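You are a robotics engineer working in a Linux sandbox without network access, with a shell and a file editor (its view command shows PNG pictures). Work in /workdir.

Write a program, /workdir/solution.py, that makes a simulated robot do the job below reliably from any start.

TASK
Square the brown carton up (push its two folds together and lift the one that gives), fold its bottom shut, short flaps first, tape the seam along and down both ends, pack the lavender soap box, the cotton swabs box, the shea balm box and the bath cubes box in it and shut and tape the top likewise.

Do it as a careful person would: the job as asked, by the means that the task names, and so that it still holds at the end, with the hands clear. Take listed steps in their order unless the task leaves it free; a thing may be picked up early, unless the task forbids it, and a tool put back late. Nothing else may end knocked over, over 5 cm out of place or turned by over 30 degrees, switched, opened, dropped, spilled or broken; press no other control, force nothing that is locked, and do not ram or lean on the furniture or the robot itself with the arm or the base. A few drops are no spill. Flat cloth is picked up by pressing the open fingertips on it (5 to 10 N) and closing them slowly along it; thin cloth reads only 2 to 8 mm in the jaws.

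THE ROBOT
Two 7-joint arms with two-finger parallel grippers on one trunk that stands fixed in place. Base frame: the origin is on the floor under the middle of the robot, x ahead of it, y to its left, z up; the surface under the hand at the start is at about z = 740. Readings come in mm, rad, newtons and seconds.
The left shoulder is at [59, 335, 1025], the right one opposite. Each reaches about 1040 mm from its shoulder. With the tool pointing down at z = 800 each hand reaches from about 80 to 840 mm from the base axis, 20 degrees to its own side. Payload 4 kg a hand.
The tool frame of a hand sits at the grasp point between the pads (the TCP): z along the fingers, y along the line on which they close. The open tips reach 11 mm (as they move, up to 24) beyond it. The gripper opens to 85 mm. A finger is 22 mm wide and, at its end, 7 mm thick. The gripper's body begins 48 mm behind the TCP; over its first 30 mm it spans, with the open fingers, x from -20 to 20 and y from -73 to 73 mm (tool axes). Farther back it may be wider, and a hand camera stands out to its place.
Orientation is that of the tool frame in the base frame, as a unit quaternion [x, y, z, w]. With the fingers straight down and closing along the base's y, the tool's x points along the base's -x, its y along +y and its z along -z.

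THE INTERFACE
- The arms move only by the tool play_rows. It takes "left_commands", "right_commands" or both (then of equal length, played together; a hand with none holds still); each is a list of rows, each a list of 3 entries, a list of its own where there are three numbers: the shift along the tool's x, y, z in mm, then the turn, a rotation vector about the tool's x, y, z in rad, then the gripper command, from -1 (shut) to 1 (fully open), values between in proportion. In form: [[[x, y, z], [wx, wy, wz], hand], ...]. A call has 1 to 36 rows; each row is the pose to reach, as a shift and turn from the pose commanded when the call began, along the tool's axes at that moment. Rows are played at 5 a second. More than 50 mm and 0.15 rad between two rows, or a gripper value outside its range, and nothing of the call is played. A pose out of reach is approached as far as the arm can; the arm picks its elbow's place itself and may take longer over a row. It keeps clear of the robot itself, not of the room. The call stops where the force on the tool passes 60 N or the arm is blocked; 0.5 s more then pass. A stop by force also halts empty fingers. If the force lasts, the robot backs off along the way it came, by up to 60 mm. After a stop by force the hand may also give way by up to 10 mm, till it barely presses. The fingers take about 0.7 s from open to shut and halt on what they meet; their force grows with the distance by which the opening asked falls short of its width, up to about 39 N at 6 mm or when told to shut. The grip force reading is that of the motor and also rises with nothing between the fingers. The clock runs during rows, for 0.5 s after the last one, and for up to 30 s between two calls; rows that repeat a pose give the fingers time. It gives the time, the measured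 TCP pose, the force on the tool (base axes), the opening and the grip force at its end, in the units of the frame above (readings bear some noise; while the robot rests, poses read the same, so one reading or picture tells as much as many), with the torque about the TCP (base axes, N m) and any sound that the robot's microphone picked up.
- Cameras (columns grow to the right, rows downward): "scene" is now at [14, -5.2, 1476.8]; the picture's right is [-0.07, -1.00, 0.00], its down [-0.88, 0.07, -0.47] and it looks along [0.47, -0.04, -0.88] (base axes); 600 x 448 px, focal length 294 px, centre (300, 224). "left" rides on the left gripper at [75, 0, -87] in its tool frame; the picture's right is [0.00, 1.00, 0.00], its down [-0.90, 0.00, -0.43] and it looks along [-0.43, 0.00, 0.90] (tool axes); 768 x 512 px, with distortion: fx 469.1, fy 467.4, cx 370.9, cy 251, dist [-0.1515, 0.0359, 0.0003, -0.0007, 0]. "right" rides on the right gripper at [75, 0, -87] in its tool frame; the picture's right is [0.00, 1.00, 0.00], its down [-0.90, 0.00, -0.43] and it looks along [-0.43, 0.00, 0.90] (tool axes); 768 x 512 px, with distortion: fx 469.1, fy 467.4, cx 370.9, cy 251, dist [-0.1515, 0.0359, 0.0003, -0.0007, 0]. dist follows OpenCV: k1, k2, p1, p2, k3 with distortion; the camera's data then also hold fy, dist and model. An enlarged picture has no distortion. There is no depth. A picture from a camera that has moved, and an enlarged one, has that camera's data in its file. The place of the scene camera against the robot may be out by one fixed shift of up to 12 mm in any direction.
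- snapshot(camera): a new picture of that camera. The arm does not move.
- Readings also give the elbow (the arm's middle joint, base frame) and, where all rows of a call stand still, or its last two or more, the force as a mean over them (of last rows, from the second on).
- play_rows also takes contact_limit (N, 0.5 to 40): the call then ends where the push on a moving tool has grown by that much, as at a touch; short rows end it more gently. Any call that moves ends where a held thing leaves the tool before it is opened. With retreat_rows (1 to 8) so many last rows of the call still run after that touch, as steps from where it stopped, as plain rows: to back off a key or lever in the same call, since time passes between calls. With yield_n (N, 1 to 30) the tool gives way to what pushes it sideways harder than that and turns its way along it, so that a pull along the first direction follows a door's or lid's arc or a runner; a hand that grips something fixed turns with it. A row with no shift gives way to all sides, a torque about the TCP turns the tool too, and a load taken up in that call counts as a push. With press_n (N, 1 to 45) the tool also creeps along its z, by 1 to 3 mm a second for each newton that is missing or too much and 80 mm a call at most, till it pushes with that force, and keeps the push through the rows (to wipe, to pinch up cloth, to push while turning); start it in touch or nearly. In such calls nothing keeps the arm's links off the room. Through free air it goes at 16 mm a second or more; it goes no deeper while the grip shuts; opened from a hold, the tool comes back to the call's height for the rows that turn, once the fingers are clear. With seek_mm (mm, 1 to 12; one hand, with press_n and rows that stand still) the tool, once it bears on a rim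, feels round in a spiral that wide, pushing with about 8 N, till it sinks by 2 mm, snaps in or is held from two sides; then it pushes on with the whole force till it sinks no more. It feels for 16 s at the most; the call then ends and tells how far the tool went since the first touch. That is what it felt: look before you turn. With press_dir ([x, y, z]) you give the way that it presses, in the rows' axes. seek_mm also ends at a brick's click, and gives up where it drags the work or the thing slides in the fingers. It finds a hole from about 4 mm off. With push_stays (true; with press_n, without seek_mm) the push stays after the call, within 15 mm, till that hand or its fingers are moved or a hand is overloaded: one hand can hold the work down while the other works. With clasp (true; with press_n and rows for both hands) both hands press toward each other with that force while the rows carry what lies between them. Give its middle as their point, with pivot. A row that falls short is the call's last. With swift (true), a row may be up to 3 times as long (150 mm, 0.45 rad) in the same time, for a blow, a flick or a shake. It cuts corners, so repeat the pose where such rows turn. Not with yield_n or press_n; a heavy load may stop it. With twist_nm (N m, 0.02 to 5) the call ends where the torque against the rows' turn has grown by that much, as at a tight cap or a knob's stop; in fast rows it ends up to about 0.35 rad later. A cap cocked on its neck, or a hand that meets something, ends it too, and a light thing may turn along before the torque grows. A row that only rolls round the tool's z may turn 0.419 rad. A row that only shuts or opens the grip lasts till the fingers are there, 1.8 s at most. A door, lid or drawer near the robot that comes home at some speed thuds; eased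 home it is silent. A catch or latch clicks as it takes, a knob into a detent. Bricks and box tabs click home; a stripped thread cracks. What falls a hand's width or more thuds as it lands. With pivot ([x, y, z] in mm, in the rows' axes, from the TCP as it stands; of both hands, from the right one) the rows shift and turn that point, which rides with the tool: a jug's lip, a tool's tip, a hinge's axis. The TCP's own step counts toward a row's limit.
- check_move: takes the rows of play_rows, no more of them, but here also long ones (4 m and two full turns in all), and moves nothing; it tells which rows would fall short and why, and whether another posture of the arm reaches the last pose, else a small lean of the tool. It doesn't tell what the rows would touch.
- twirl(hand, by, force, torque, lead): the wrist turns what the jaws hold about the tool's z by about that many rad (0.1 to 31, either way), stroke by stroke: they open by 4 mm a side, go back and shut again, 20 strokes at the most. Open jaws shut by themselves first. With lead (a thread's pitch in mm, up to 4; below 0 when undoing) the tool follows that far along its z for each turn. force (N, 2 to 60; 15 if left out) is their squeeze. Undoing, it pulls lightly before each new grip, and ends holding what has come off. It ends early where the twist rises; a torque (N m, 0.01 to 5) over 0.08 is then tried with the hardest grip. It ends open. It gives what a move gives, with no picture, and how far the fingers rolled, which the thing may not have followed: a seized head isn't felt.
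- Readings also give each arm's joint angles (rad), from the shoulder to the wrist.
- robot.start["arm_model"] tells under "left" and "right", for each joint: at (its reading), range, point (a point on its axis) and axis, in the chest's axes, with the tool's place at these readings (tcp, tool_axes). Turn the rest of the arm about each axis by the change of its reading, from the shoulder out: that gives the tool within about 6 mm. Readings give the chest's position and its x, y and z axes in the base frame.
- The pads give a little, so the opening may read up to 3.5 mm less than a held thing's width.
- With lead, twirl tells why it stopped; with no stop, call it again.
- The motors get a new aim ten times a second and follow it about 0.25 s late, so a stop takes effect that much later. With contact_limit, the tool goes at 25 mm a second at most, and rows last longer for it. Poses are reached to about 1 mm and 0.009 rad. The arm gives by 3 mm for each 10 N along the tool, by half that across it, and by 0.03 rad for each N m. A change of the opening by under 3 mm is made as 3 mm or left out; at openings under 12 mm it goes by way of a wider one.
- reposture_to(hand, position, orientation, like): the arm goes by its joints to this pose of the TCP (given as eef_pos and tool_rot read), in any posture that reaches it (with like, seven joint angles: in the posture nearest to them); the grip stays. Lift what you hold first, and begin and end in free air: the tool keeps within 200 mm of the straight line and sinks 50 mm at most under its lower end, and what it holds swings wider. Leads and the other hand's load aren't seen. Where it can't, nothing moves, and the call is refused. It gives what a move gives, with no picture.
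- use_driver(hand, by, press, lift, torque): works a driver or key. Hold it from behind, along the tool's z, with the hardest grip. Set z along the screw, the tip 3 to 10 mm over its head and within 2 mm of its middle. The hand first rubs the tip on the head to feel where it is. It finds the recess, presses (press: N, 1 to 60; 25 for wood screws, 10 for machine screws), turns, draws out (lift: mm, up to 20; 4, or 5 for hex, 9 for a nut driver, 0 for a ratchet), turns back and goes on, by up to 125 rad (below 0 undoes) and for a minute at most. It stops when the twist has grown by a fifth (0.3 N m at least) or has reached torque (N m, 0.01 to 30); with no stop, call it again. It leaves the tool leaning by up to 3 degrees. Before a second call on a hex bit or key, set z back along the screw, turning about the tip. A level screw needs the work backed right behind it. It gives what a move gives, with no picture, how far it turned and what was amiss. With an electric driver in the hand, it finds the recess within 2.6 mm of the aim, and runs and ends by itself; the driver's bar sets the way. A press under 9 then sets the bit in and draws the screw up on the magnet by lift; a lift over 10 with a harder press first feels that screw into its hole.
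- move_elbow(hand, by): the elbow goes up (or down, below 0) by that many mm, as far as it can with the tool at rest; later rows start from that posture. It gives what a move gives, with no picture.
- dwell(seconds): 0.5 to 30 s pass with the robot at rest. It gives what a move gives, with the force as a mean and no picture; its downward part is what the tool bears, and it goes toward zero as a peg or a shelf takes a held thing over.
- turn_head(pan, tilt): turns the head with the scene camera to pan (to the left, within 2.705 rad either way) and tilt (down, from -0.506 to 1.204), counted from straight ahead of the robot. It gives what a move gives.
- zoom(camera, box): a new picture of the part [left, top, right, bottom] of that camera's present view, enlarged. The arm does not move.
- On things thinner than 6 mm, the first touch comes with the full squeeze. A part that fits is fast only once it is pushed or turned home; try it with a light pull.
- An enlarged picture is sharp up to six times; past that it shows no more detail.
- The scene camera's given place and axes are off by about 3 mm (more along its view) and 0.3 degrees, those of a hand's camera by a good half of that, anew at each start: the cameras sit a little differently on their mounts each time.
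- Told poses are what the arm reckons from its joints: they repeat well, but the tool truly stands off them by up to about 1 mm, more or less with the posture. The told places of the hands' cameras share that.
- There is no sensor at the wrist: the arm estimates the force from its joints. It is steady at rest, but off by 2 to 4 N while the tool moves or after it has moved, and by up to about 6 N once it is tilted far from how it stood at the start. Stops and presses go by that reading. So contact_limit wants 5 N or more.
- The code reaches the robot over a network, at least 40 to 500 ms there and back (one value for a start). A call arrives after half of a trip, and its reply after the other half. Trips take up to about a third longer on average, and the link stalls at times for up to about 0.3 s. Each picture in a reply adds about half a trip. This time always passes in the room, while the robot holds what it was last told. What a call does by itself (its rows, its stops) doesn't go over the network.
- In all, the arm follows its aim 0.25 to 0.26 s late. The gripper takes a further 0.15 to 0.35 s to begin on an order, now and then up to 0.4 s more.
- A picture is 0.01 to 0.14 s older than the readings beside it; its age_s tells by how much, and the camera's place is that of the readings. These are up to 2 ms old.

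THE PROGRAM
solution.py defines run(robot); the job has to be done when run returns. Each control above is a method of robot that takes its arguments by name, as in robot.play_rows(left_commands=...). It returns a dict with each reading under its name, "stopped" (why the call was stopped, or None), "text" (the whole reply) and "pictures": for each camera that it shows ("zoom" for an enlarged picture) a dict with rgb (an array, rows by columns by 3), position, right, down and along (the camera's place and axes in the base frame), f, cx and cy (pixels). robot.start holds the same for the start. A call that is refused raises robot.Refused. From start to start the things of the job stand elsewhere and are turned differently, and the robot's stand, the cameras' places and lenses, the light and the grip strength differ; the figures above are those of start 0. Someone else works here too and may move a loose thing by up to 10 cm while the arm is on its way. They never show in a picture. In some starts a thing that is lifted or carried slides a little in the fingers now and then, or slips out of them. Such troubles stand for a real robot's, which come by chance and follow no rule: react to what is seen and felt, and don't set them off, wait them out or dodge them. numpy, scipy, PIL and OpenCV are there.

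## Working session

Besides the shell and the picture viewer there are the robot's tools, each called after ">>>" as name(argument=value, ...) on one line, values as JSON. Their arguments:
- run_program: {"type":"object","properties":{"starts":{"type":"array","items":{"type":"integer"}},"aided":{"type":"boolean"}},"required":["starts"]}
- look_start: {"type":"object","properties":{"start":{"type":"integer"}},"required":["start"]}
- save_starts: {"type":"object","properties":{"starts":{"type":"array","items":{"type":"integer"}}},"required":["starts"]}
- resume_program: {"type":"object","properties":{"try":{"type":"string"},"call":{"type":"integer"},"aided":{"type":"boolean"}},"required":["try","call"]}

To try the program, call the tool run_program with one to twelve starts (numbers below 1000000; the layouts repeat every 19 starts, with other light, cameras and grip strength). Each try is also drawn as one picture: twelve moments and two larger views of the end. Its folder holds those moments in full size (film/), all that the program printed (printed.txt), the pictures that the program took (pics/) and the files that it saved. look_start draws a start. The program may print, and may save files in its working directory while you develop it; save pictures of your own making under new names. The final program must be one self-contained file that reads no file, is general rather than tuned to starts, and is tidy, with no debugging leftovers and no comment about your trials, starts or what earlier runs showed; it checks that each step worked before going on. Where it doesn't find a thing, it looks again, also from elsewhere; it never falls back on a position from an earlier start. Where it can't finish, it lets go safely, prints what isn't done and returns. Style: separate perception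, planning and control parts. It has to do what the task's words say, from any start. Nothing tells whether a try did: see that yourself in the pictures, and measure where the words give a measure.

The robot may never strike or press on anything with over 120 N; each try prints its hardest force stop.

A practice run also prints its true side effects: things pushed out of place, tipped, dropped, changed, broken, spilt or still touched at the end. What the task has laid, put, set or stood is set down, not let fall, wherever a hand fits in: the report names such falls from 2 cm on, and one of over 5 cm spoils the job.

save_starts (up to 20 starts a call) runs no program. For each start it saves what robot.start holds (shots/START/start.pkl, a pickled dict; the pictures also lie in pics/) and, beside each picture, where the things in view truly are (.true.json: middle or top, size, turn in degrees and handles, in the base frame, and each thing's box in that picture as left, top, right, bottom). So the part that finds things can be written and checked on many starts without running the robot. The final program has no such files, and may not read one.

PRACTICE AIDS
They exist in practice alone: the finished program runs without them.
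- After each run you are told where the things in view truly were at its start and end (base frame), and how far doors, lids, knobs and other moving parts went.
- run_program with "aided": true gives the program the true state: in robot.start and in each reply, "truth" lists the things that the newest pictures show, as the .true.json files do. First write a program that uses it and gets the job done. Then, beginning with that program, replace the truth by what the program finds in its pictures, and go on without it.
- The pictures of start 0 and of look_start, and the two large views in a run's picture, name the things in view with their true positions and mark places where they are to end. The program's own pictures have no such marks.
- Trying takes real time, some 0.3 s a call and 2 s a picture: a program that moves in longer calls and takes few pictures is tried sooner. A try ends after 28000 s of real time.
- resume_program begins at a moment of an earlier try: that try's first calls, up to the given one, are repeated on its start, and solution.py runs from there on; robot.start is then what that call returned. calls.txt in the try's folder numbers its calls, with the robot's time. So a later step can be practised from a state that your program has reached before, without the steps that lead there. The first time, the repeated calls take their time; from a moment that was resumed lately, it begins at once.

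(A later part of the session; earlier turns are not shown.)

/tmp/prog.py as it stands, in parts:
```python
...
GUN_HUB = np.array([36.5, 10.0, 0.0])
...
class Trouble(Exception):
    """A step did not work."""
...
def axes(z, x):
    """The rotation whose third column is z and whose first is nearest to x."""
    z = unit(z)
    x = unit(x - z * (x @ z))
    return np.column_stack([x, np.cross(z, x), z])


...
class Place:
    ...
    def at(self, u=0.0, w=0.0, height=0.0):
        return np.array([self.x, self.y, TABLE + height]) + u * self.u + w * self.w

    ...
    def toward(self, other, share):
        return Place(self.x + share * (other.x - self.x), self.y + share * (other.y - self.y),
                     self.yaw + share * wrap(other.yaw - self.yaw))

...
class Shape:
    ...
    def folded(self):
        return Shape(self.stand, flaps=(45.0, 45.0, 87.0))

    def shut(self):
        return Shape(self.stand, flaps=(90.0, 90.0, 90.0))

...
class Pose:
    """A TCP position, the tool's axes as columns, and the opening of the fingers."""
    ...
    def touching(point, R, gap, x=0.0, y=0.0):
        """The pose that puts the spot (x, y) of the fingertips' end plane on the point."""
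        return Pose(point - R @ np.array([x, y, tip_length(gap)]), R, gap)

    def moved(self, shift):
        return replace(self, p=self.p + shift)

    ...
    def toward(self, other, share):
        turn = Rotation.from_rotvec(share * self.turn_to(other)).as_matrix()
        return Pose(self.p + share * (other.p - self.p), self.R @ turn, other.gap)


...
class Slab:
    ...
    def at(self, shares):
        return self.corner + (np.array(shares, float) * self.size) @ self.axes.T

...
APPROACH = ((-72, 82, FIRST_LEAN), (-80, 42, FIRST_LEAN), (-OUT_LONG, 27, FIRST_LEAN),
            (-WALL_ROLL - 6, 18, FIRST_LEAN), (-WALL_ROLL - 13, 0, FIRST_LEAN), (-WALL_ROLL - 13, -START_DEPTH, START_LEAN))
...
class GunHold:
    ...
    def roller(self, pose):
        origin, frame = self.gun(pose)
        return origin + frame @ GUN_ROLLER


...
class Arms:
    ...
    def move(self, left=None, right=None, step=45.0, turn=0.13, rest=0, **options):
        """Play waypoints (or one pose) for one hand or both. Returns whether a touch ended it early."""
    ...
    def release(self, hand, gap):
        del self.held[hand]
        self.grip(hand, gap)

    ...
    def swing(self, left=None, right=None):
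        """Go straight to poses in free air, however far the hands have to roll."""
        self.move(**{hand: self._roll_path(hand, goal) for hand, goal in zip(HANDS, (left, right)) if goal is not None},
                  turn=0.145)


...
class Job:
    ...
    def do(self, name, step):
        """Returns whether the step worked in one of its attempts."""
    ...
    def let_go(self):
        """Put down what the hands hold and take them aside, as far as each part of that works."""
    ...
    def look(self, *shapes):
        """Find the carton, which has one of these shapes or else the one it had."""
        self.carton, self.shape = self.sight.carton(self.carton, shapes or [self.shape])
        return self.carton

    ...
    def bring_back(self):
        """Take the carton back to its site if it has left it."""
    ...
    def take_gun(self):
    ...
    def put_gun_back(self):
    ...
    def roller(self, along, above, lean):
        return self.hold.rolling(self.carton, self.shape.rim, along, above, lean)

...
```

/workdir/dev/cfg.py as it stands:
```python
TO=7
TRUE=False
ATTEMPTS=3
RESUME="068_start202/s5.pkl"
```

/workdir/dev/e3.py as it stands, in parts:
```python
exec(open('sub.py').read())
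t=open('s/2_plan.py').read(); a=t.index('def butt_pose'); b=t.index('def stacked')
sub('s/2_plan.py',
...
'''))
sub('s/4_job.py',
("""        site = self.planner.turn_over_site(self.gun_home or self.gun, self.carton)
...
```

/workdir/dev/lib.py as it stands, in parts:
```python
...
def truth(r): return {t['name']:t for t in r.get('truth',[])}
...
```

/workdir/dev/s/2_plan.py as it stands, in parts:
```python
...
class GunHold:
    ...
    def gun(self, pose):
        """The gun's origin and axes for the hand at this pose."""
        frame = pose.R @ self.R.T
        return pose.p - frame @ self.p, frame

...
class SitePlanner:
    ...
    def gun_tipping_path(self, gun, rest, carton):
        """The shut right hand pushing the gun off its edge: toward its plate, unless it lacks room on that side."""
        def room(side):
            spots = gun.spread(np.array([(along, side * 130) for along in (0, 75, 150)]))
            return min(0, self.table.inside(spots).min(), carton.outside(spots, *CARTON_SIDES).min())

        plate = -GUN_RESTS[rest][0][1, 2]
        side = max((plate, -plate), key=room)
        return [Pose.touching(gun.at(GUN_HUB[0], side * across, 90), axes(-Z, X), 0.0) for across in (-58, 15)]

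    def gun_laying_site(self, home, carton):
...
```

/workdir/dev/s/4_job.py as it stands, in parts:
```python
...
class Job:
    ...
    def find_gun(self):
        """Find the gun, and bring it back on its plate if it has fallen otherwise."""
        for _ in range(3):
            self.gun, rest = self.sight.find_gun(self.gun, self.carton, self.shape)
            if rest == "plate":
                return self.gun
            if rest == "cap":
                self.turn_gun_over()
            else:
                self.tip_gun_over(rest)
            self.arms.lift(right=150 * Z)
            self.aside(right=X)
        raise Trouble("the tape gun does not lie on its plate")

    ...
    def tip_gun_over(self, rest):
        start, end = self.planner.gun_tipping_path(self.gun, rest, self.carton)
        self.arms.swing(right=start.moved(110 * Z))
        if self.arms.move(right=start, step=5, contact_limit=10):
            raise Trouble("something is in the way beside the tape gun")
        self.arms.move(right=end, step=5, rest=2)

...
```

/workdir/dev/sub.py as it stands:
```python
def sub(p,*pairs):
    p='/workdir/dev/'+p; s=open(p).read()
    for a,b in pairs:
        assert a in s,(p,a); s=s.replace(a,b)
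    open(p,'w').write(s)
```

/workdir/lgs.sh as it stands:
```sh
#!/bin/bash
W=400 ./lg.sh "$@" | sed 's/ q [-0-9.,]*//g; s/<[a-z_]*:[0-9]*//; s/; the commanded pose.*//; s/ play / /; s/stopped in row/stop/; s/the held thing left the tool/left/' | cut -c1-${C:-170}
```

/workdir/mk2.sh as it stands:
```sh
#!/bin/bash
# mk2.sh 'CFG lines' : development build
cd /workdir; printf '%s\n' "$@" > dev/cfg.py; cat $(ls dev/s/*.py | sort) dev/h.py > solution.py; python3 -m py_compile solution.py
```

View /tmp/m.png

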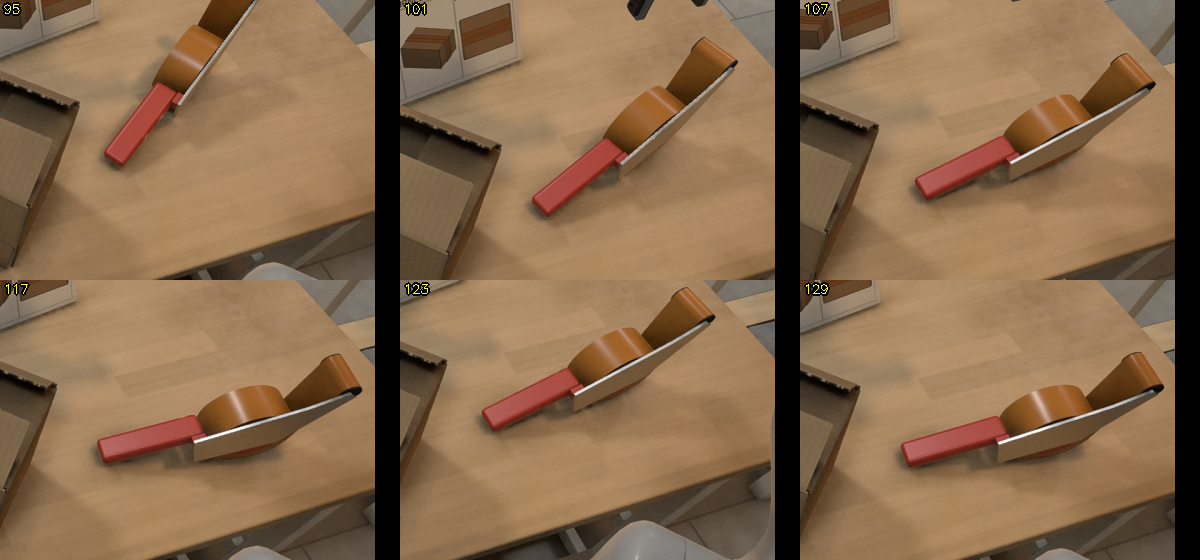

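```bash
cd /workdir/dev && cat > /tmp/e.py <<'EOF'
exec(open('sub.py').read())
sub('s/2_plan.py',
('''"""The shut right hand pushing the gun off its edge: toward its plate, unless it lacks room on that side."""''','''"""The shut right hand pushing the gun up and off its edge: toward its plate, unless it lacks room there."""'''),
('''        return [Pose.touching(gun.at(GUN_HUB[0], side * across, 90), axes(-Z, X), 0.0) for across in (-58, 15)]
''','''        return [Pose.touching(gun.at(GUN_HUB[0], side * across, height), axes(-Z, X), 0.0)
                for across, height in ((-56, 66), (-10, 100), (20, 108))]
'''))
sub('s/4_job.py',
("start, end = self.planner.gun_tipping_path","start, *push = self.planner.gun_tipping_path"),
("self.arms.move(right=end, step=5, rest=2)","self.arms.move(right=push, step=5, rest=2)"),
("self.arms.swing(right=start.moved(110 * Z))","self.arms.swing(right=start.moved(130 * Z))"))
EOF
python3 /tmp/e.py; cd ..; ./mk2.sh TO=7 TRUE=False ATTEMPTS=2 'RESUME="068_start202/s5.pkl"'
```

```text
(no output)
```

>>> resume_program(try="068_start202", call=113, aided=true)

```text
start 202: the program ran to its end; ended at 445 s after 67 calls; force stops 0; side effects: none; picture: runs/073_start202/film.png
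truly, at the start (base frame, mm): brown carton middle [436.0, -191.0, 742.0], turned -91.0 degrees; lavender soap box middle [497.0, 135.0, 761.0], turned 134.0 degrees; brown carton inside top [391.0, -190.0, 818.0], turned -91.0 degrees; cotton swabs box middle [341.0, 109.0, 764.0], turned 134.0 degrees; shea balm box middle [435.0, 199.0, 764.0], turned 134.0 degrees; bath cubes box middle [403.0, 45.0, 762.0], turned 134.0 degrees; grey goods tray middle [419.0, 122.0, 746.0], turned 134.0 degrees; brown carton back wall middle [432.0, -341.0, 751.0], turned to 178.0 degrees (shut 90.0, open 0.0); brown carton back top flap middle [521.0, -343.0, 751.0], turned to 0.0 degrees (shut 90.0, open 0.0); carton leaflet middle [693.0, -295.0, 873.0], turned -81.0 degrees; brown carton back bottom flap middle [343.0, -339.0, 751.0], turned to 0.0 degrees (shut 90.0, open 0.0); brown carton front top flap middle [525.0, -193.0, 742.0], turned to 0.0 degrees (shut 90.0, open 0.0); brown carton left wall middle [437.0, -156.0, 748.0], turned to 2.0 degrees (shut 90.0, open 0.0); brown carton left top flap middle [521.0, -158.0, 748.0], turned to 0.0 degrees (shut 90.0, open 0.0); brown carton front bottom flap middle [347.0, -189.0, 742.0], turned to 0.0 degrees (shut 90.0, open 0.0); brown carton left bottom flap middle [352.0, -154.0, 748.0], turned to 0.0 degrees (shut 90.0, open 0.0)
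truly, at the end (base frame, mm): brown carton middle [344.0, -137.0, 866.0], turned -134.0 degrees; lavender soap box middle [497.0, 135.0, 761.0], turned 134.0 degrees; brown carton inside top [399.0, -191.0, 911.0], turned -134.0 degrees; cotton swabs box middle [341.0, 109.0, 764.0], turned 134.0 degrees; shea balm box middle [435.0, 199.0, 764.0], turned 134.0 degrees; bath cubes box middle [403.0, 45.0, 762.0], turned 134.0 degrees; red tape gun middle [340.0, -598.0, 769.0], turned -78.0 degrees; brown carton right bottom flap middle [347.0, -244.0, 913.0], turned to 89.9 degrees (shut 90.0, open 0.0); brown carton right wall middle [321.0, -271.0, 866.0], turned to 89.9 degrees (shut 90.0, open 0.0); brown carton back wall middle [454.0, -245.0, 866.0], turned to 90.1 degrees (shut 90.0, open 0.0); brown carton back bottom flap middle [426.0, -218.0, 917.0], turned to 90.2 degrees (shut 90.0, open 0.0); grey goods tray middle [419.0, 122.0, 746.0], turned 134.0 degrees; brown carton right top flap middle [320.0, -271.0, 782.0], turned to -0.0 degrees (shut 90.0, open 0.0); brown carton back top flap middle [453.0, -244.0, 778.0], turned to 1.4 degrees (shut 90.0, open 0.0); brown carton front bottom flap middle [371.0, -164.0, 917.0], turned to 90.2 degrees (shut 90.0, open 0.0); carton leaflet middle [693.0, -295.0, 873.0], turned -81.0 degrees
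truly, parts that move: brown carton back wall turns from 90 (shut) to 0 (open) degrees: 178 at the start, 90.1 to 178 on the way, 90.1 at the end; brown carton back top flap turns from 90 (shut) to 0 (open) degrees: 0 at the start, 0 to 1.4 on the way, 1.4 at the end; brown carton back bottom flap turns from 90 (shut) to 0 (open) degrees: 0 at the start, 0 to 90.3 on the way, 90.2 at the end; brown carton front top flap turns from 90 (shut) to 0 (open) degrees: 0 at the start, -0.6 to 1.4 on the way, 0.5 at the end; brown carton left wall turns from 90 (shut) to 0 (open) degrees: 2 at the start, 2 to 89.9 on the way, 89.9 at the end; brown carton left top flap turns from 90 (shut) to 0 (open) degrees: 0 at the start, 0 to 0 on the way, 0 at the end; brown carton front bottom flap turns from 90 (shut) to 0 (open) degrees: 0 at the start, 0 to 90.2 on the way, 90.2 at the end; brown carton left bottom flap turns from 90 (shut) to 0 (open) degrees: 0 at the start, 0 to 90 on the way, 89.9 at the end
s6=159 s7=161 223s real
```

```bash
cd /workdir && ls runs | tail -4 && grep -a -E "> find_gun|tip_gun" runs/073_start202/log.txt | sed 's/ q [-0-9.,]*//g; s/<[a-z_]*:[0-9]*//' | cut -c1-150 | head -14; cat runs/073_start202/printed.txt | cut -c1-200; diff <(cat $(ls dev/s_ctx10/*.py | sort)) <(cat $(ls dev/s/*.py | sort)) | grep -c '^[<>]'; grep -n "overturned" dev/s/*.py
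```

```text
070_start208
071_start208
072_start202
073_start202
   > find_gun (450 -541 -59.4) roll err [ 2.5  0.3 -0.4] [e0.39 c0.98 n211 s65  1.4s]
96 296s play tip_gun_over:2144 |r 518,-544,960 e 1.0,-0.5,-0.8 F -0,-1,1 op 0.0/26
97 302s play tip_gun_over:2145 |r 518,-544,830 e 1.1,-0.0,-1.0 F -1,-1,0 op 0.0/25
98 307s play tip_gun_over:2147 |r 453,-582,872 e 0.9,0.3,-0.4 F 1,-1,-1 op 0.0/26
   > find_gun (337 -598 -77.8) plate err [-1.6 -1.5  0.2] [e0.51 c0.72 n207 s83  1.3s]
   > find_gun (338 -596 -78.1) plate err [-1.9 -1.6 -0.1] [e0.50 c0.75 n227 s92  1.3s]
s6=159 s7=161 223s real
97
dev/s/2_plan.py:189:def butt_pose(gun, rise, tilt, overturned=False):
dev/s/2_plan.py:194:    side, reach = 1 if overturned else -1, GUN_NOSE - GUN_BUTT[0] - 20
dev/s/2_plan.py:200:    """The right hand drawing the overturned gun up by its butt till it hangs."""
dev/s/2_plan.py:335:        """The most tilted grip, up to 15 degrees, in which the right arm reaches the butt of the overturned gun."""
```

```bash
cd /workdir && for f in $(grep -a -l "right hand has lost" runs/0[0-6]*/printed.txt | grep -v 068_); do d=$(dirname $f); n=$(grep -a "TROUBLE.*right hand has lost" $f | head -1 | awk '{print $3}'); echo "$d: $(grep -a "^$n " $d/log.txt | sed 's/ q [-0-9.,]*//g; s/; the commanded.*//' | cut -c1-170)"; grep -a "> find_gun" $d/log.txt | head -0; done
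```

```text
runs/056_start26: 101 265s play start_strip:1317<tape:1370 |r 379,-431,1037 e 0.0,0.0,0.0 F -2,-1,1 op 0.0/21 ## stopped in row 4 (right hand): the held thing left the tool
runs/056_start8: 158 372s play return_gun:1272<tape:1372 |r 353,-687,960 e 0.0,0.0,0.0 F -1,-1,-0 op 0.0/16 ## stops so far: 1, the hardest at 68 N / stopped in row 16 (right hand): the h
runs/059_start109: 93 252s play take_gun:1987<tape:2112 |r 475,-522,896 e 0.0,0.0,0.0 F 1,0,-1 op 0.0/34 ## stopped in row 7 (right hand): the held thing left the tool
runs/062_start205: 326 807s play take_gun:2048<tape:2176 |r 455,-545,889 e 0.0,0.0,0.0 F -3,2,-1 op 0.0/25 ## stopped in row 6 (right hand): the held thing left the tool
runs/066_start190: 91 237s play take_gun:2049<tape:2184 |r 501,-577,970 e 0.0,0.0,0.0 F 0,1,-2 op 0.0/26 ## heard: thud / stopped in row 10 (right hand): the held thing left the tool
```

```bash
cd /workdir && cat > dev/x5.py <<'EOF'
# practice only: let the gun fall at some point of the lift or the carry, and recover
rng = np.random.default_rng(int(abs(job.gun.x * 977 + job.gun.y * 131)))
def gun_truth():
    robot.snapshot(camera='scene'); t = robot.truth.get('red tape gun'); return t and ([int(v) for v in t['centre']], t['yaw'], t['tilt'])
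def fetch():
    job.take_gun()
    job.look(job.shape.folded(), job.shape.shut())
for k in range(4):
    if not job.do('fetch', fetch): break
    share = rng.uniform(0.0, 0.55)
    goal = arms.told['right'].toward(job.roller(*APPROACH[0]), share)
    try: arms.move(right=goal, step=30, turn=0.1)
    except Trouble as e: print('carry', e)
    if 'right' in arms.held: arms.release('right', 70)
    job.let_go = let_go; let_go(); job.let_go = loud
    print('drop', robot.n, f'{share:.2f}', goal.p.astype(int), gun_truth())
print('back', job.do('put back', lambda: (job.take_gun(), job.put_gun_back())), robot.n, gun_truth(), job.gun_home)
EOF
./mk2.sh TO=5 TRUE=False ATTEMPTS=3 'EXTRA="x5.py"'
```

```text
(no output)
```

>>> run_program(starts=[191,194,199,200,204,207], aided=true)

```text
start 191: the program ran to its end; ended at 239 s after 98 calls; force stops 0; side effects: none; picture: runs/074_start191/film.png
truly, at the start (base frame, mm): brown carton middle [463.0, -148.0, 742.0], turned -121.0 degrees; lavender soap box middle [372.0, 165.0, 761.0], turned -30.0 degrees; brown carton inside top [425.0, -125.0, 818.0], turned -121.0 degrees; cotton swabs box middle [515.0, 232.0, 764.0], turned -30.0 degrees; shea balm box middle [450.0, 120.0, 764.0], turned -30.0 degrees; bath cubes box middle [438.0, 277.0, 762.0], turned -30.0 degrees; brown carton left top flap middle [554.0, -162.0, 748.0], turned to 0.0 degrees (shut 90.0, open 0.0); brown carton left wall middle [481.0, -118.0, 748.0], turned to 2.0 degrees (shut 90.0, open 0.0); brown carton front top flap middle [539.0, -194.0, 742.0], turned to 0.0 degrees (shut 90.0, open 0.0); brown carton left bottom flap middle [409.0, -74.0, 748.0], turned to 0.0 degrees (shut 90.0, open 0.0); brown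 carton front bottom flap middle [387.0, -102.0, 742.0], turned to 0.0 degrees (shut 90.0, open 0.0); grey goods tray middle [444.0, 199.0, 746.0], turned -30.0 degrees; brown carton back top flap middle [461.0, -322.0, 751.0], turned to 0.0 degrees (shut 90.0, open 0.0); brown carton back wall middle [385.0, -276.0, 751.0], turned to 178.0 degrees (shut 90.0, open 0.0); brown carton back bottom flap middle [309.0, -230.0, 751.0], turned to 0.0 degrees (shut 90.0, open 0.0); carton leaflet middle [808.0, -184.0, 873.0], turned -72.0 degrees
truly, at the end (base frame, mm): brown carton middle [404.0, 16.0, 866.0], turned -167.0 degrees; lavender soap box middle [372.0, 166.0, 761.0], turned -30.0 degrees; brown carton inside top [421.0, -59.0, 911.0], turned -167.0 degrees; cotton swabs box middle [515.0, 232.0, 764.0], turned -30.0 degrees; shea balm box middle [449.0, 120.0, 764.0], turned -30.0 degrees; bath cubes box middle [438.0, 278.0, 762.0], turned -30.0 degrees; brown carton back bottom flap middle [433.0, -109.0, 945.0], turned to 43.1 degrees (shut 90.0, open 0.0); brown carton back wall middle [439.0, -134.0, 866.0], turned to 89.9 degrees (shut 90.0, open 0.0); brown carton right bottom flap middle [350.0, -76.0, 915.0], turned to 86.7 degrees (shut 90.0, open 0.0); grey goods tray middle [443.0, 199.0, 746.0], turned -30.0 degrees; red tape gun middle [427.0, -180.0, 767.0], turned 6.0 degrees; brown carton left bottom flap middle [493.0, -42.0, 916.0], turned to 86.4 degrees (shut 90.0, open 0.0); brown carton right wall middle [313.0, -85.0, 866.0], turned to 90.1 degrees (shut 90.0, open 0.0); brown carton front bottom flap middle [410.0, -11.0, 944.0], turned to 45.9 degrees (shut 90.0, open 0.0); brown carton back top flap middle [439.0, -133.0, 778.0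], turned to 1.6 degrees (shut 90.0, open 0.0); brown carton left wall middle [530.0, -34.0, 866.0], turned to 90.1 degrees (shut 90.0, open 0.0)
truly, parts that move: brown carton left top flap turns from 90 (shut) to 0 (open) degrees: 0 at the start, 0 to 0 on the way, 0 at the end; brown carton left wall turns from 90 (shut) to 0 (open) degrees: 2 at the start, 2 to 135 on the way, 90.1 at the end; brown carton front top flap turns from 90 (shut) to 0 (open) degrees: 0 at the start, 0 to 2.1 on the way, 1.5 at the end; brown carton left bottom flap turns from 90 (shut) to 0 (open) degrees: 0 at the start, 0 to 92 on the way, 86.4 at the end; brown carton front bottom flap turns from 90 (shut) to 0 (open) degrees: 0 at the start, 0 to 84.9 on the way, 45.9 at the end; brown carton back top flap turns from 90 (shut) to 0 (open) degrees: 0 at the start, 0 to 1.6 on the way, 1.6 at the end; brown carton back wall turns from 90 (shut) to 0 (open) degrees: 178 at the start, 45 to 178 on the way, 89.9 at the end; brown carton back bottom flap turns from 90 (shut) to 0 (open) degrees: 0 at the start, -0.3 to 85.3 on the way, 43.1 at the end
FAILED NameError name 'let_go' is not defined ['run:2709', '<module>:15']
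s4=63 s5=82 285s real

start 194: the program ran to its end; ended at 260 s after 100 calls; force stops 0; side effects: none; picture: runs/074_start194/film.png
truly, at the start (base frame, mm): brown carton middle [363.0, -181.0, 742.0], turned -61.0 degrees; lavender soap box middle [507.0, 208.0, 761.0], turned 175.0 degrees; brown carton inside top [324.0, -202.0, 818.0], turned -61.0 degrees; cotton swabs box middle [405.0, 86.0, 764.0], turned 175.0 degrees; shea balm box middle [417.0, 216.0, 764.0], turned 175.0 degrees; bath cubes box middle [495.0, 78.0, 762.0], turned 175.0 degrees; brown carton back top flap middle [513.0, -269.0, 751.0], turned to 0.0 degrees (shut 90.0, open 0.0); brown carton back wall middle [435.0, -312.0, 751.0], turned to 178.0 degrees (shut 90.0, open 0.0); carton leaflet middle [694.0, -245.0, 873.0], turned -74.0 degrees; brown carton back bottom flap middle [357.0, -355.0, 751.0], turned to 0.0 degrees (shut 90.0, open 0.0); grey goods tray middle [456.0, 147.0, 746.0], turned 175.0 degrees; brown carton front top flap middle [441.0, -138.0, 742.0], turned to 0.0 degrees (shut 90.0, open 0.0); brown carton left top flap middle [420.0, -109.0, 748.0], turned to 0.0 degrees (shut 90.0, open 0.0); brown carton left wall middle [346.0, -150.0, 748.0], turned to 2.0 degrees (shut 90.0, open 0.0); red tape gun middle [394.0, -576.0, 769.0], turned 7.0 degrees; brown carton front bottom flap middle [285.0, -224.0, 742.0], turned to 0.0 degrees (shut 90.0, open 0.0)
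truly, at the end (base frame, mm): brown carton middle [343.0, -126.0, 866.0], turned -135.0 degrees; lavender soap box middle [507.0, 208.0, 761.0], turned 175.0 degrees; brown carton inside top [398.0, -180.0, 911.0], turned -135.0 degrees; cotton swabs box middle [405.0, 86.0, 764.0], turned 175.0 degrees; shea balm box middle [417.0, 216.0, 764.0], turned 175.0 degrees; bath cubes box middle [495.0, 78.0, 762.0], turned 175.0 degrees; red tape gun middle [340.0, -555.0, 769.0], turned 1.0 degrees; brown carton right wall middle [319.0, -260.0, 866.0], turned to 89.7 degrees (shut 90.0, open 0.0); brown carton right bottom flap middle [346.0, -232.0, 916.0], turned to 86.5 degrees (shut 90.0, open 0.0); brown carton back bottom flap middle [434.0, -216.0, 945.0], turned to 43.1 degrees (shut 90.0, open 0.0); brown carton back wall middle [452.0, -234.0, 866.0], turned to 90.3 degrees (shut 90.0, open 0.0); brown carton right top flap middle [319.0, -259.0, 782.0], turned to -0.0 degrees (shut 90.0, open 0.0); grey goods tray middle [456.0, 147.0, 746.0], turned 175.0 degrees; brown carton front bottom flap middle [363.0, -146.0, 943.0], turned to 47.8 degrees (shut 90.0, open 0.0); brown carton back top flap middle [451.0, -233.0, 778.0], turned to 1.6 degrees (shut 90.0, open 0.0); brown carton left bottom flap middle [449.0, -127.0, 915.0], turned to 86.9 degrees (shut 90.0, open 0.0)
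truly, parts that move: brown carton back top flap turns from 90 (shut) to 0 (open) degrees: 0 at the start, -0.2 to 1.6 on the way, 1.6 at the end; brown carton back wall turns from 90 (shut) to 0 (open) degrees: 178 at the start, 45 to 178 on the way, 90.3 at the end; brown carton back bottom flap turns from 90 (shut) to 0 (open) degrees: 0 at the start, -0.3 to 86.1 on the way, 43.1 at the end; brown carton front top flap turns from 90 (shut) to 0 (open) degrees: 0 at the start, 0 to 2.6 on the way, 1.7 at the end; brown carton left top flap turns from 90 (shut) to 0 (open) degrees: 0 at the start, 0 to 0 on the way, 0 at the end; brown carton left wall turns from 90 (shut) to 0 (open) degrees: 2 at the start, 2 to 135 on the way, 89.7 at the end; brown carton front bottom flap turns from 90 (shut) to 0 (open) degrees: 0 at the start, 0 to 84.5 on the way, 47.8 at the end; brown carton left bottom flap turns from 90 (shut) to 0 (open) degrees: 0 at the start, 0 to 92.3 on the way, 86.9 at the end
FAILED NameError name 'let_go' is not defined ['run:2709', '<module>:15']
s4=64 s5=84 305s real

start 199: the program ran to its end; ended at 274 s after 96 calls; force stops 0; side effects: none; picture: runs/074_start199/film.png
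truly, at the start (base frame, mm): brown carton middle [447.0, -163.0, 742.0], turned -75.0 degrees; lavender soap box middle [620.0, 101.0, 761.0], turned 104.0 degrees; brown carton inside top [404.0, -175.0, 818.0], turned -75.0 degrees; cotton swabs box middle [472.0, 157.0, 764.0], turned 104.0 degrees; shea balm box middle [598.0, 189.0, 764.0], turned 104.0 degrees; bath cubes box middle [494.0, 70.0, 762.0], turned 104.0 degrees; brown carton back wall middle [485.0, -308.0, 751.0], turned to 178.0 degrees (shut 90.0, open 0.0); brown carton back top flap middle [571.0, -285.0, 751.0], turned to 0.0 degrees (shut 90.0, open 0.0); grey goods tray middle [546.0, 129.0, 746.0], turned 104.0 degrees; brown carton back bottom flap middle [400.0, -331.0, 751.0], turned to 0.0 degrees (shut 90.0, open 0.0); brown carton left wall middle [438.0, -129.0, 748.0], turned to 2.0 degrees (shut 90.0, open 0.0); brown carton front top flap middle [533.0, -140.0, 742.0], turned to 0.0 degrees (shut 90.0, open 0.0); brown carton left top flap middle [520.0, -107.0, 748.0], turned to 0.0 degrees (shut 90.0, open 0.0); brown carton front bottom flap middle [361.0, -186.0, 742.0], turned to 0.0 degrees (shut 90.0, open 0.0); brown carton left bottom flap middle [356.0, -151.0, 748.0], turned to 0.0 degrees (shut 90.0, open 0.0); carton leaflet middle [757.0, -253.0, 873.0], turned -95.0 degrees
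truly, at the end (base frame, mm): brown carton middle [383.0, -97.0, 866.0], turned -140.0 degrees; lavender soap box middle [620.0, 101.0, 761.0], turned 104.0 degrees; brown carton inside top [433.0, -156.0, 911.0], turned -140.0 degrees; cotton swabs box middle [472.0, 157.0, 764.0], turned 104.0 degrees; shea balm box middle [598.0, 189.0, 764.0], turned 104.0 degrees; bath cubes box middle [494.0, 70.0, 762.0], turned 104.0 degrees; red tape gun middle [386.0, -651.0, 767.0], turned 39.0 degrees; brown carton right wall middle [347.0, -229.0, 866.0], turned to 89.5 degrees (shut 90.0, open 0.0); brown carton right bottom flap middle [376.0, -204.0, 915.0], turned to 86.7 degrees (shut 90.0, open 0.0); grey goods tray middle [546.0, 129.0, 746.0], turned 104.0 degrees; brown carton back wall middle [482.0, -215.0, 866.0], turned to 90.5 degrees (shut 90.0, open 0.0); brown carton back bottom flap middle [465.0, -195.0, 945.0], turned to 43.6 degrees (shut 90.0, open 0.0); brown carton right top flap middle [347.0, -229.0, 782.0], turned to -0.0 degrees (shut 90.0, open 0.0); brown carton back top flap middle [481.0, -214.0, 778.0], turned to 1.2 degrees (shut 90.0, open 0.0); brown carton front bottom flap middle [401.0, -119.0, 942.0], turned to 48.7 degrees (shut 90.0, open 0.0)
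truly, parts that move: brown carton back wall turns from 90 (shut) to 0 (open) degrees: 178 at the start, 45 to 178 on the way, 90.5 at the end; brown carton back top flap turns from 90 (shut) to 0 (open) degrees: 0 at the start, -0.2 to 1.2 on the way, 1.2 at the end; brown carton back bottom flap turns from 90 (shut) to 0 (open) degrees: 0 at the start, -0.4 to 86.8 on the way, 43.6 at the end; brown carton left wall turns from 90 (shut) to 0 (open) degrees: 2 at the start, 2 to 135 on the way, 89.5 at the end; brown carton front top flap turns from 90 (shut) to 0 (open) degrees: 0 at the start, 0 to 2.8 on the way, 1.6 at the end; brown carton left top flap turns from 90 (shut) to 0 (open) degrees: 0 at the start, 0 to 0 on the way, 0 at the end; brown carton front bottom flap turns from 90 (shut) to 0 (open) degrees: 0 at the start, 0 to 85.1 on the way, 48.7 at the end; brown carton left bottom flap turns from 90 (shut) to 0 (open) degrees: 0 at the start, 0 to 92 on the way, 87.1 at the end
FAILED NameError name 'let_go' is not defined ['run:2709', '<module>:15']
s4=60 s5=79 307s real

start 200: the program ran to its end; ended at 284 s after 96 calls; force stops 0; side effects: none; picture: runs/074_start200/film.png
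truly, at the start (base frame, mm): brown carton middle [403.0, -77.0, 742.0], turned -98.0 degrees; lavender soap box middle [506.0, 273.0, 761.0], turned 139.0 degrees; brown carton inside top [359.0, -70.0, 818.0], turned -98.0 degrees; cotton swabs box middle [353.0, 233.0, 764.0], turned 139.0 degrees; shea balm box middle [438.0, 331.0, 764.0], turned 139.0 degrees; bath cubes box middle [422.0, 174.0, 762.0], turned 139.0 degrees; brown carton left top flap middle [492.0, -54.0, 748.0], turned to 0.0 degrees (shut 90.0, open 0.0); brown carton left wall middle [408.0, -42.0, 748.0], turned to 2.0 degrees (shut 90.0, open 0.0); brown carton front top flap middle [491.0, -90.0, 742.0], turned to 0.0 degrees (shut 90.0, open 0.0); grey goods tray middle [430.0, 253.0, 746.0], turned 139.0 degrees; brown carton left bottom flap middle [324.0, -30.0, 748.0], turned to 0.0 degrees (shut 90.0, open 0.0); brown carton front bottom flap middle [315.0, -64.0, 742.0], turned to 0.0 degrees (shut 90.0, open 0.0); brown carton back top flap middle [469.0, -238.0, 751.0], turned to 0.0 degrees (shut 90.0, open 0.0); brown carton back wall middle [381.0, -225.0, 751.0], turned to 178.0 degrees (shut 90.0, open 0.0); carton leaflet middle [735.0, -124.0, 873.0], turned -94.0 degrees; brown carton back bottom flap middle [293.0, -212.0, 751.0], turned to 0.0 degrees (shut 90.0, open 0.0)
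truly, at the end (base frame, mm): brown carton middle [411.0, -27.0, 866.0], turned -144.0 degrees; lavender soap box middle [506.0, 273.0, 761.0], turned 139.0 degrees; cotton swabs box middle [353.0, 233.0, 764.0], turned 139.0 degrees; shea balm box middle [438.0, 331.0, 764.0], turned 139.0 degrees; bath cubes box middle [422.0, 174.0, 762.0], turned 139.0 degrees; red tape gun middle [320.0, -472.0, 769.0], turned 8.0 degrees; grey goods tray middle [430.0, 253.0, 746.0], turned 139.0 degrees; brown carton right wall middle [364.0, -155.0, 866.0], turned to 89.5 degrees (shut 90.0, open 0.0); brown carton right bottom flap middle [395.0, -133.0, 915.0], turned to 86.7 degrees (shut 90.0, open 0.0); brown carton back bottom flap middle [484.0, -131.0, 945.0], turned to 43.3 degrees (shut 90.0, open 0.0); brown carton back wall middle [500.0, -152.0, 866.0], turned to 90.5 degrees (shut 90.0, open 0.0); brown carton right top flap middle [364.0, -155.0, 782.0], turned to -0.0 degrees (shut 90.0, open 0.0); brown carton front bottom flap middle [428.0, -50.0, 942.0], turned to 49.4 degrees (shut 90.0, open 0.0); brown carton back top flap middle [499.0, -151.0, 778.0], turned to 1.5 degrees (shut 90.0, open 0.0); brown carton left bottom flap middle [515.0, -46.0, 915.0], turned to 87.2 degrees (shut 90.0, open 0.0); brown carton left wall middle [546.0, -24.0, 866.0], turned to 89.5 degrees (shut 90.0, open 0.0)
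truly, parts that move: brown carton left top flap turns from 90 (shut) to 0 (open) degrees: 0 at the start, 0 to 0 on the way, 0 at the end; brown carton left wall turns from 90 (shut) to 0 (open) degrees: 2 at the start, 2 to 135 on the way, 89.5 at the end; brown carton front top flap turns from 90 (shut) to 0 (open) degrees: 0 at the start, 0 to 3 on the way, 2 at the end; brown carton left bottom flap turns from 90 (shut) to 0 (open) degrees: 0 at the start, 0 to 91.7 on the way, 87.2 at the end; brown carton front bottom flap turns from 90 (shut) to 0 (open) degrees: 0 at the start, 0 to 85.9 on the way, 49.4 at the end; brown carton back top flap turns from 90 (shut) to 0 (open) degrees: 0 at the start, -0.1 to 1.7 on the way, 1.5 at the end; brown carton back wall turns from 90 (shut) to 0 (open) degrees: 178 at the start, 45 to 178 on the way, 90.5 at the end; brown carton back bottom flap turns from 90 (shut) to 0 (open) degrees: 0 at the start, 0 to 86.2 on the way, 43.3 at the end
carry the right hand has lost its hold
FAILED NameError name 'let_go' is not defined ['run:2709', '<module>:15']
s4=62 s5=81 317s real

start 204: the program ran to its end; ended at 243 s after 96 calls; force stops 0; side effects: none; picture: runs/074_start204/film.png
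truly, at the start (base frame, mm): brown carton middle [440.0, -129.0, 742.0], turned -61.0 degrees; lavender soap box middle [665.0, 184.0, 761.0], turned 82.0 degrees; brown carton inside top [401.0, -150.0, 818.0], turned -61.0 degrees; cotton swabs box middle [549.0, 292.0, 764.0], turned 82.0 degrees; shea balm box middle [678.0, 273.0, 764.0], turned 82.0 degrees; bath cubes box middle [536.0, 203.0, 762.0], turned 82.0 degrees; brown carton back wall middle [512.0, -260.0, 751.0], turned to 178.0 degrees (shut 90.0, open 0.0); brown carton back top flap middle [590.0, -218.0, 751.0], turned to 0.0 degrees (shut 90.0, open 0.0); brown carton front top flap middle [518.0, -86.0, 742.0], turned to 0.0 degrees (shut 90.0, open 0.0); brown carton left wall middle [423.0, -98.0, 748.0], turned to 2.0 degrees (shut 90.0, open 0.0); brown carton left top flap middle [498.0, -57.0, 748.0], turned to 0.0 degrees (shut 90.0, open 0.0); brown carton back bottom flap middle [434.0, -303.0, 751.0], turned to 0.0 degrees (shut 90.0, open 0.0); brown carton front bottom flap middle [362.0, -171.0, 742.0], turned to 0.0 degrees (shut 90.0, open 0.0); grey goods tray middle [607.0, 238.0, 746.0], turned 82.0 degrees; brown carton left bottom flap middle [349.0, -138.0, 748.0], turned to 0.0 degrees (shut 90.0, open 0.0); carton leaflet middle [835.0, -141.0, 873.0], turned -101.0 degrees
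truly, at the end (base frame, mm): brown carton middle [405.0, -27.0, 866.0], turned -145.0 degrees; lavender soap box middle [665.0, 184.0, 761.0], turned 82.0 degrees; brown carton inside top [449.0, -89.0, 911.0], turned -145.0 degrees; cotton swabs box middle [549.0, 292.0, 764.0], turned 82.0 degrees; shea balm box middle [678.0, 273.0, 764.0], turned 82.0 degrees; bath cubes box middle [536.0, 203.0, 762.0], turned 82.0 degrees; red tape gun middle [428.0, -432.0, 769.0], turned 26.0 degrees; brown carton back bottom flap middle [478.0, -131.0, 944.0], turned to 44.3 degrees (shut 90.0, open 0.0); brown carton back wall middle [493.0, -152.0, 866.0], turned to 90.3 degrees (shut 90.0, open 0.0); brown carton right bottom flap middle [389.0, -132.0, 916.0], turned to 86.6 degrees (shut 90.0, open 0.0); brown carton right wall middle [358.0, -155.0, 866.0], turned to 89.7 degrees (shut 90.0, open 0.0); grey goods tray middle [607.0, 238.0, 746.0], turned 82.0 degrees; brown carton back top flap middle [493.0, -152.0, 778.0], turned to 1.2 degrees (shut 90.0, open 0.0); brown carton front bottom flap middle [421.0, -50.0, 943.0], turned to 47.8 degrees (shut 90.0, open 0.0); brown carton left bottom flap middle [509.0, -47.0, 915.0], turned to 86.9 degrees (shut 90.0, open 0.0); brown carton right top flap middle [358.0, -154.0, 782.0], turned to -0.0 degrees (shut 90.0, open 0.0)
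truly, parts that move: brown carton back wall turns from 90 (shut) to 0 (open) degrees: 178 at the start, 45 to 178 on the way, 90.3 at the end; brown carton back top flap turns from 90 (shut) to 0 (open) degrees: 0 at the start, 0 to 2.5 on the way, 1.2 at the end; brown carton front top flap turns from 90 (shut) to 0 (open) degrees: 0 at the start, 0 to 2.8 on the way, 1.6 at the end; brown carton left wall turns from 90 (shut) to 0 (open) degrees: 2 at the start, 2 to 135 on the way, 89.7 at the end; brown carton left top flap turns from 90 (shut) to 0 (open) degrees: 0 at the start, 0 to 0 on the way, 0 at the end; brown carton back bottom flap turns from 90 (shut) to 0 (open) degrees: 0 at the start, -0.5 to 87 on the way, 44.3 at the end; brown carton front bottom flap turns from 90 (shut) to 0 (open) degrees: 0 at the start, 0 to 85.8 on the way, 47.8 at the end; brown carton left bottom flap turns from 90 (shut) to 0 (open) degrees: 0 at the start, 0 to 93 on the way, 86.9 at the end
FAILED NameError name 'let_go' is not defined ['run:2709', '<module>:15']
s4=60 s5=80 284s real

start 207: the program ran to its end; ended at 238 s after 95 calls; force stops 0; side effects: none; picture: runs/074_start207/film.png
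truly, at the start (base frame, mm): brown carton middle [482.0, -231.0, 742.0], turned -73.0 degrees; lavender soap box middle [557.0, 128.0, 761.0], turned 149.0 degrees; brown carton inside top [439.0, -244.0, 818.0], turned -73.0 degrees; cotton swabs box middle [414.0, 62.0, 764.0], turned 149.0 degrees; shea balm box middle [480.0, 174.0, 764.0], turned 149.0 degrees; bath cubes box middle [491.0, 16.0, 762.0], turned 149.0 degrees; grey goods tray middle [486.0, 95.0, 746.0], turned 149.0 degrees; brown carton left wall middle [471.0, -198.0, 748.0], turned to 2.0 degrees (shut 90.0, open 0.0); brown carton left bottom flap middle [390.0, -223.0, 748.0], turned to 0.0 degrees (shut 90.0, open 0.0); brown carton front bottom flap middle [397.0, -258.0, 742.0], turned to 0.0 degrees (shut 90.0, open 0.0); brown carton back wall middle [527.0, -374.0, 751.0], turned to 178.0 degrees (shut 90.0, open 0.0); brown carton left top flap middle [552.0, -172.0, 748.0], turned to 0.0 degrees (shut 90.0, open 0.0); brown carton front top flap middle [567.0, -205.0, 742.0], turned to 0.0 degrees (shut 90.0, open 0.0); brown carton back bottom flap middle [442.0, -401.0, 751.0], turned to 0.0 degrees (shut 90.0, open 0.0); brown carton back top flap middle [611.0, -348.0, 751.0], turned to 0.0 degrees (shut 90.0, open 0.0); carton leaflet middle [803.0, -227.0, 873.0], turned -94.0 degrees
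truly, at the end (base frame, mm): brown carton middle [340.0, -142.0, 866.0], turned -130.0 degrees; lavender soap box middle [557.0, 128.0, 761.0], turned 149.0 degrees; brown carton inside top [399.0, -191.0, 911.0], turned -130.0 degrees; cotton swabs box middle [414.0, 62.0, 764.0], turned 149.0 degrees; shea balm box middle [480.0, 174.0, 764.0], turned 149.0 degrees; bath cubes box middle [491.0, 16.0, 762.0], turned 149.0 degrees; red tape gun middle [444.0, -399.0, 767.0], turned -32.0 degrees; brown carton back bottom flap middle [438.0, -223.0, 944.0], turned to 44.4 degrees (shut 90.0, open 0.0); brown carton right bottom flap middle [352.0, -247.0, 916.0], turned to 86.5 degrees (shut 90.0, open 0.0); brown carton right wall middle [328.0, -277.0, 866.0], turned to 89.9 degrees (shut 90.0, open 0.0); brown carton back wall middle [458.0, -240.0, 866.0], turned to 90.1 degrees (shut 90.0, open 0.0); brown carton front bottom flap middle [361.0, -159.0, 944.0], turned to 46.1 degrees (shut 90.0, open 0.0); brown carton right top flap middle [328.0, -277.0, 782.0], turned to 0.0 degrees (shut 90.0, open 0.0); brown carton back top flap middle [458.0, -239.0, 778.0], turned to 1.2 degrees (shut 90.0, open 0.0); grey goods tray middle [486.0, 95.0, 746.0], turned 149.0 degrees; brown carton left bottom flap middle [446.0, -134.0, 916.0], turned to 86.6 degrees (shut 90.0, open 0.0)
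truly, parts that move: brown carton left wall turns from 90 (shut) to 0 (open) degrees: 2 at the start, 2 to 135 on the way, 89.9 at the end; brown carton left bottom flap turns from 90 (shut) to 0 (open) degrees: 0 at the start, 0 to 92.6 on the way, 86.6 at the end; brown carton front bottom flap turns from 90 (shut) to 0 (open) degrees: 0 at the start, 0 to 84.2 on the way, 46.1 at the end; brown carton back wall turns from 90 (shut) to 0 (open) degrees: 178 at the start, 45 to 178 on the way, 90.1 at the end; brown carton left top flap turns from 90 (shut) to 0 (open) degrees: 0 at the start, 0 to 0 on the way, 0 at the end; brown carton front top flap turns from 90 (shut) to 0 (open) degrees: 0 at the start, 0 to 2 on the way, 1 at the end; brown carton back bottom flap turns from 90 (shut) to 0 (open) degrees: 0 at the start, -0.3 to 86.8 on the way, 44.4 at the end; brown carton back top flap turns from 90 (shut) to 0 (open) degrees: 0 at the start, 0 to 1.2 on the way, 1.2 at the end
7    > carton (481 -222 -72.4) tube 2 [0, 0, 0] err [-9.4  1.8  0.6] [e0.38 c0.66 n133 s35 [ 481.  -221.5  -72.4] 0.2s]
FAILED NameError name 'let_go' is not defined ['run:2709', '<module>:15']
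s4=59 s5=79 277s real
```

```bash
cd /workdir && sed -i 's/    job.let_go = let_go; let_go(); job.let_go = loud/    Job.let_go(job)/' dev/x5.py && python3 - <<'EOF'
s=open('/workdir/dev/x5.py').read()
s=s.replace("""def fetch():
    job.take_gun()
""","""def fetch():
    job.look(job.shape.folded(), job.shape.shut())
    job.bring_back()
    job.take_gun()
""").replace("range(4)","range(3)").replace("if not job.do('fetch', fetch): break","if not job.do('fetch', fetch): raise Trouble('gave up')")
open('/workdir/dev/x5.py','w').write(s)
EOF
cat dev/x5.py; ./mk2.sh TO=5 TRUE=False ATTEMPTS=3 'EXTRA="x5.py"'
```

```text
# practice only: let the gun fall at some point of the lift or the carry, and recover
rng = np.random.default_rng(int(abs(job.gun.x * 977 + job.gun.y * 131)))
def gun_truth():
    robot.snapshot(camera='scene'); t = robot.truth.get('red tape gun'); return t and ([int(v) for v in t['centre']], t['yaw'], t['tilt'])
def fetch():
    job.look(job.shape.folded(), job.shape.shut())
    job.bring_back()
    job.take_gun()
    job.look(job.shape.folded(), job.shape.shut())
for k in range(3):
    if not job.do('fetch', fetch): raise Trouble('gave up')
    share = rng.uniform(0.0, 0.55)
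    goal = arms.told['right'].toward(job.roller(*APPROACH[0]), share)
    try: arms.move(right=goal, step=30, turn=0.1)
    except Trouble as e: print('carry', e)
    if 'right' in arms.held: arms.release('right', 70)
    Job.let_go(job)
    print('drop', robot.n, f'{share:.2f}', goal.p.astype(int), gun_truth())
print('back', job.do('put back', lambda: (job.take_gun(), job.put_gun_back())), robot.n, gun_truth(), job.gun_home)
```

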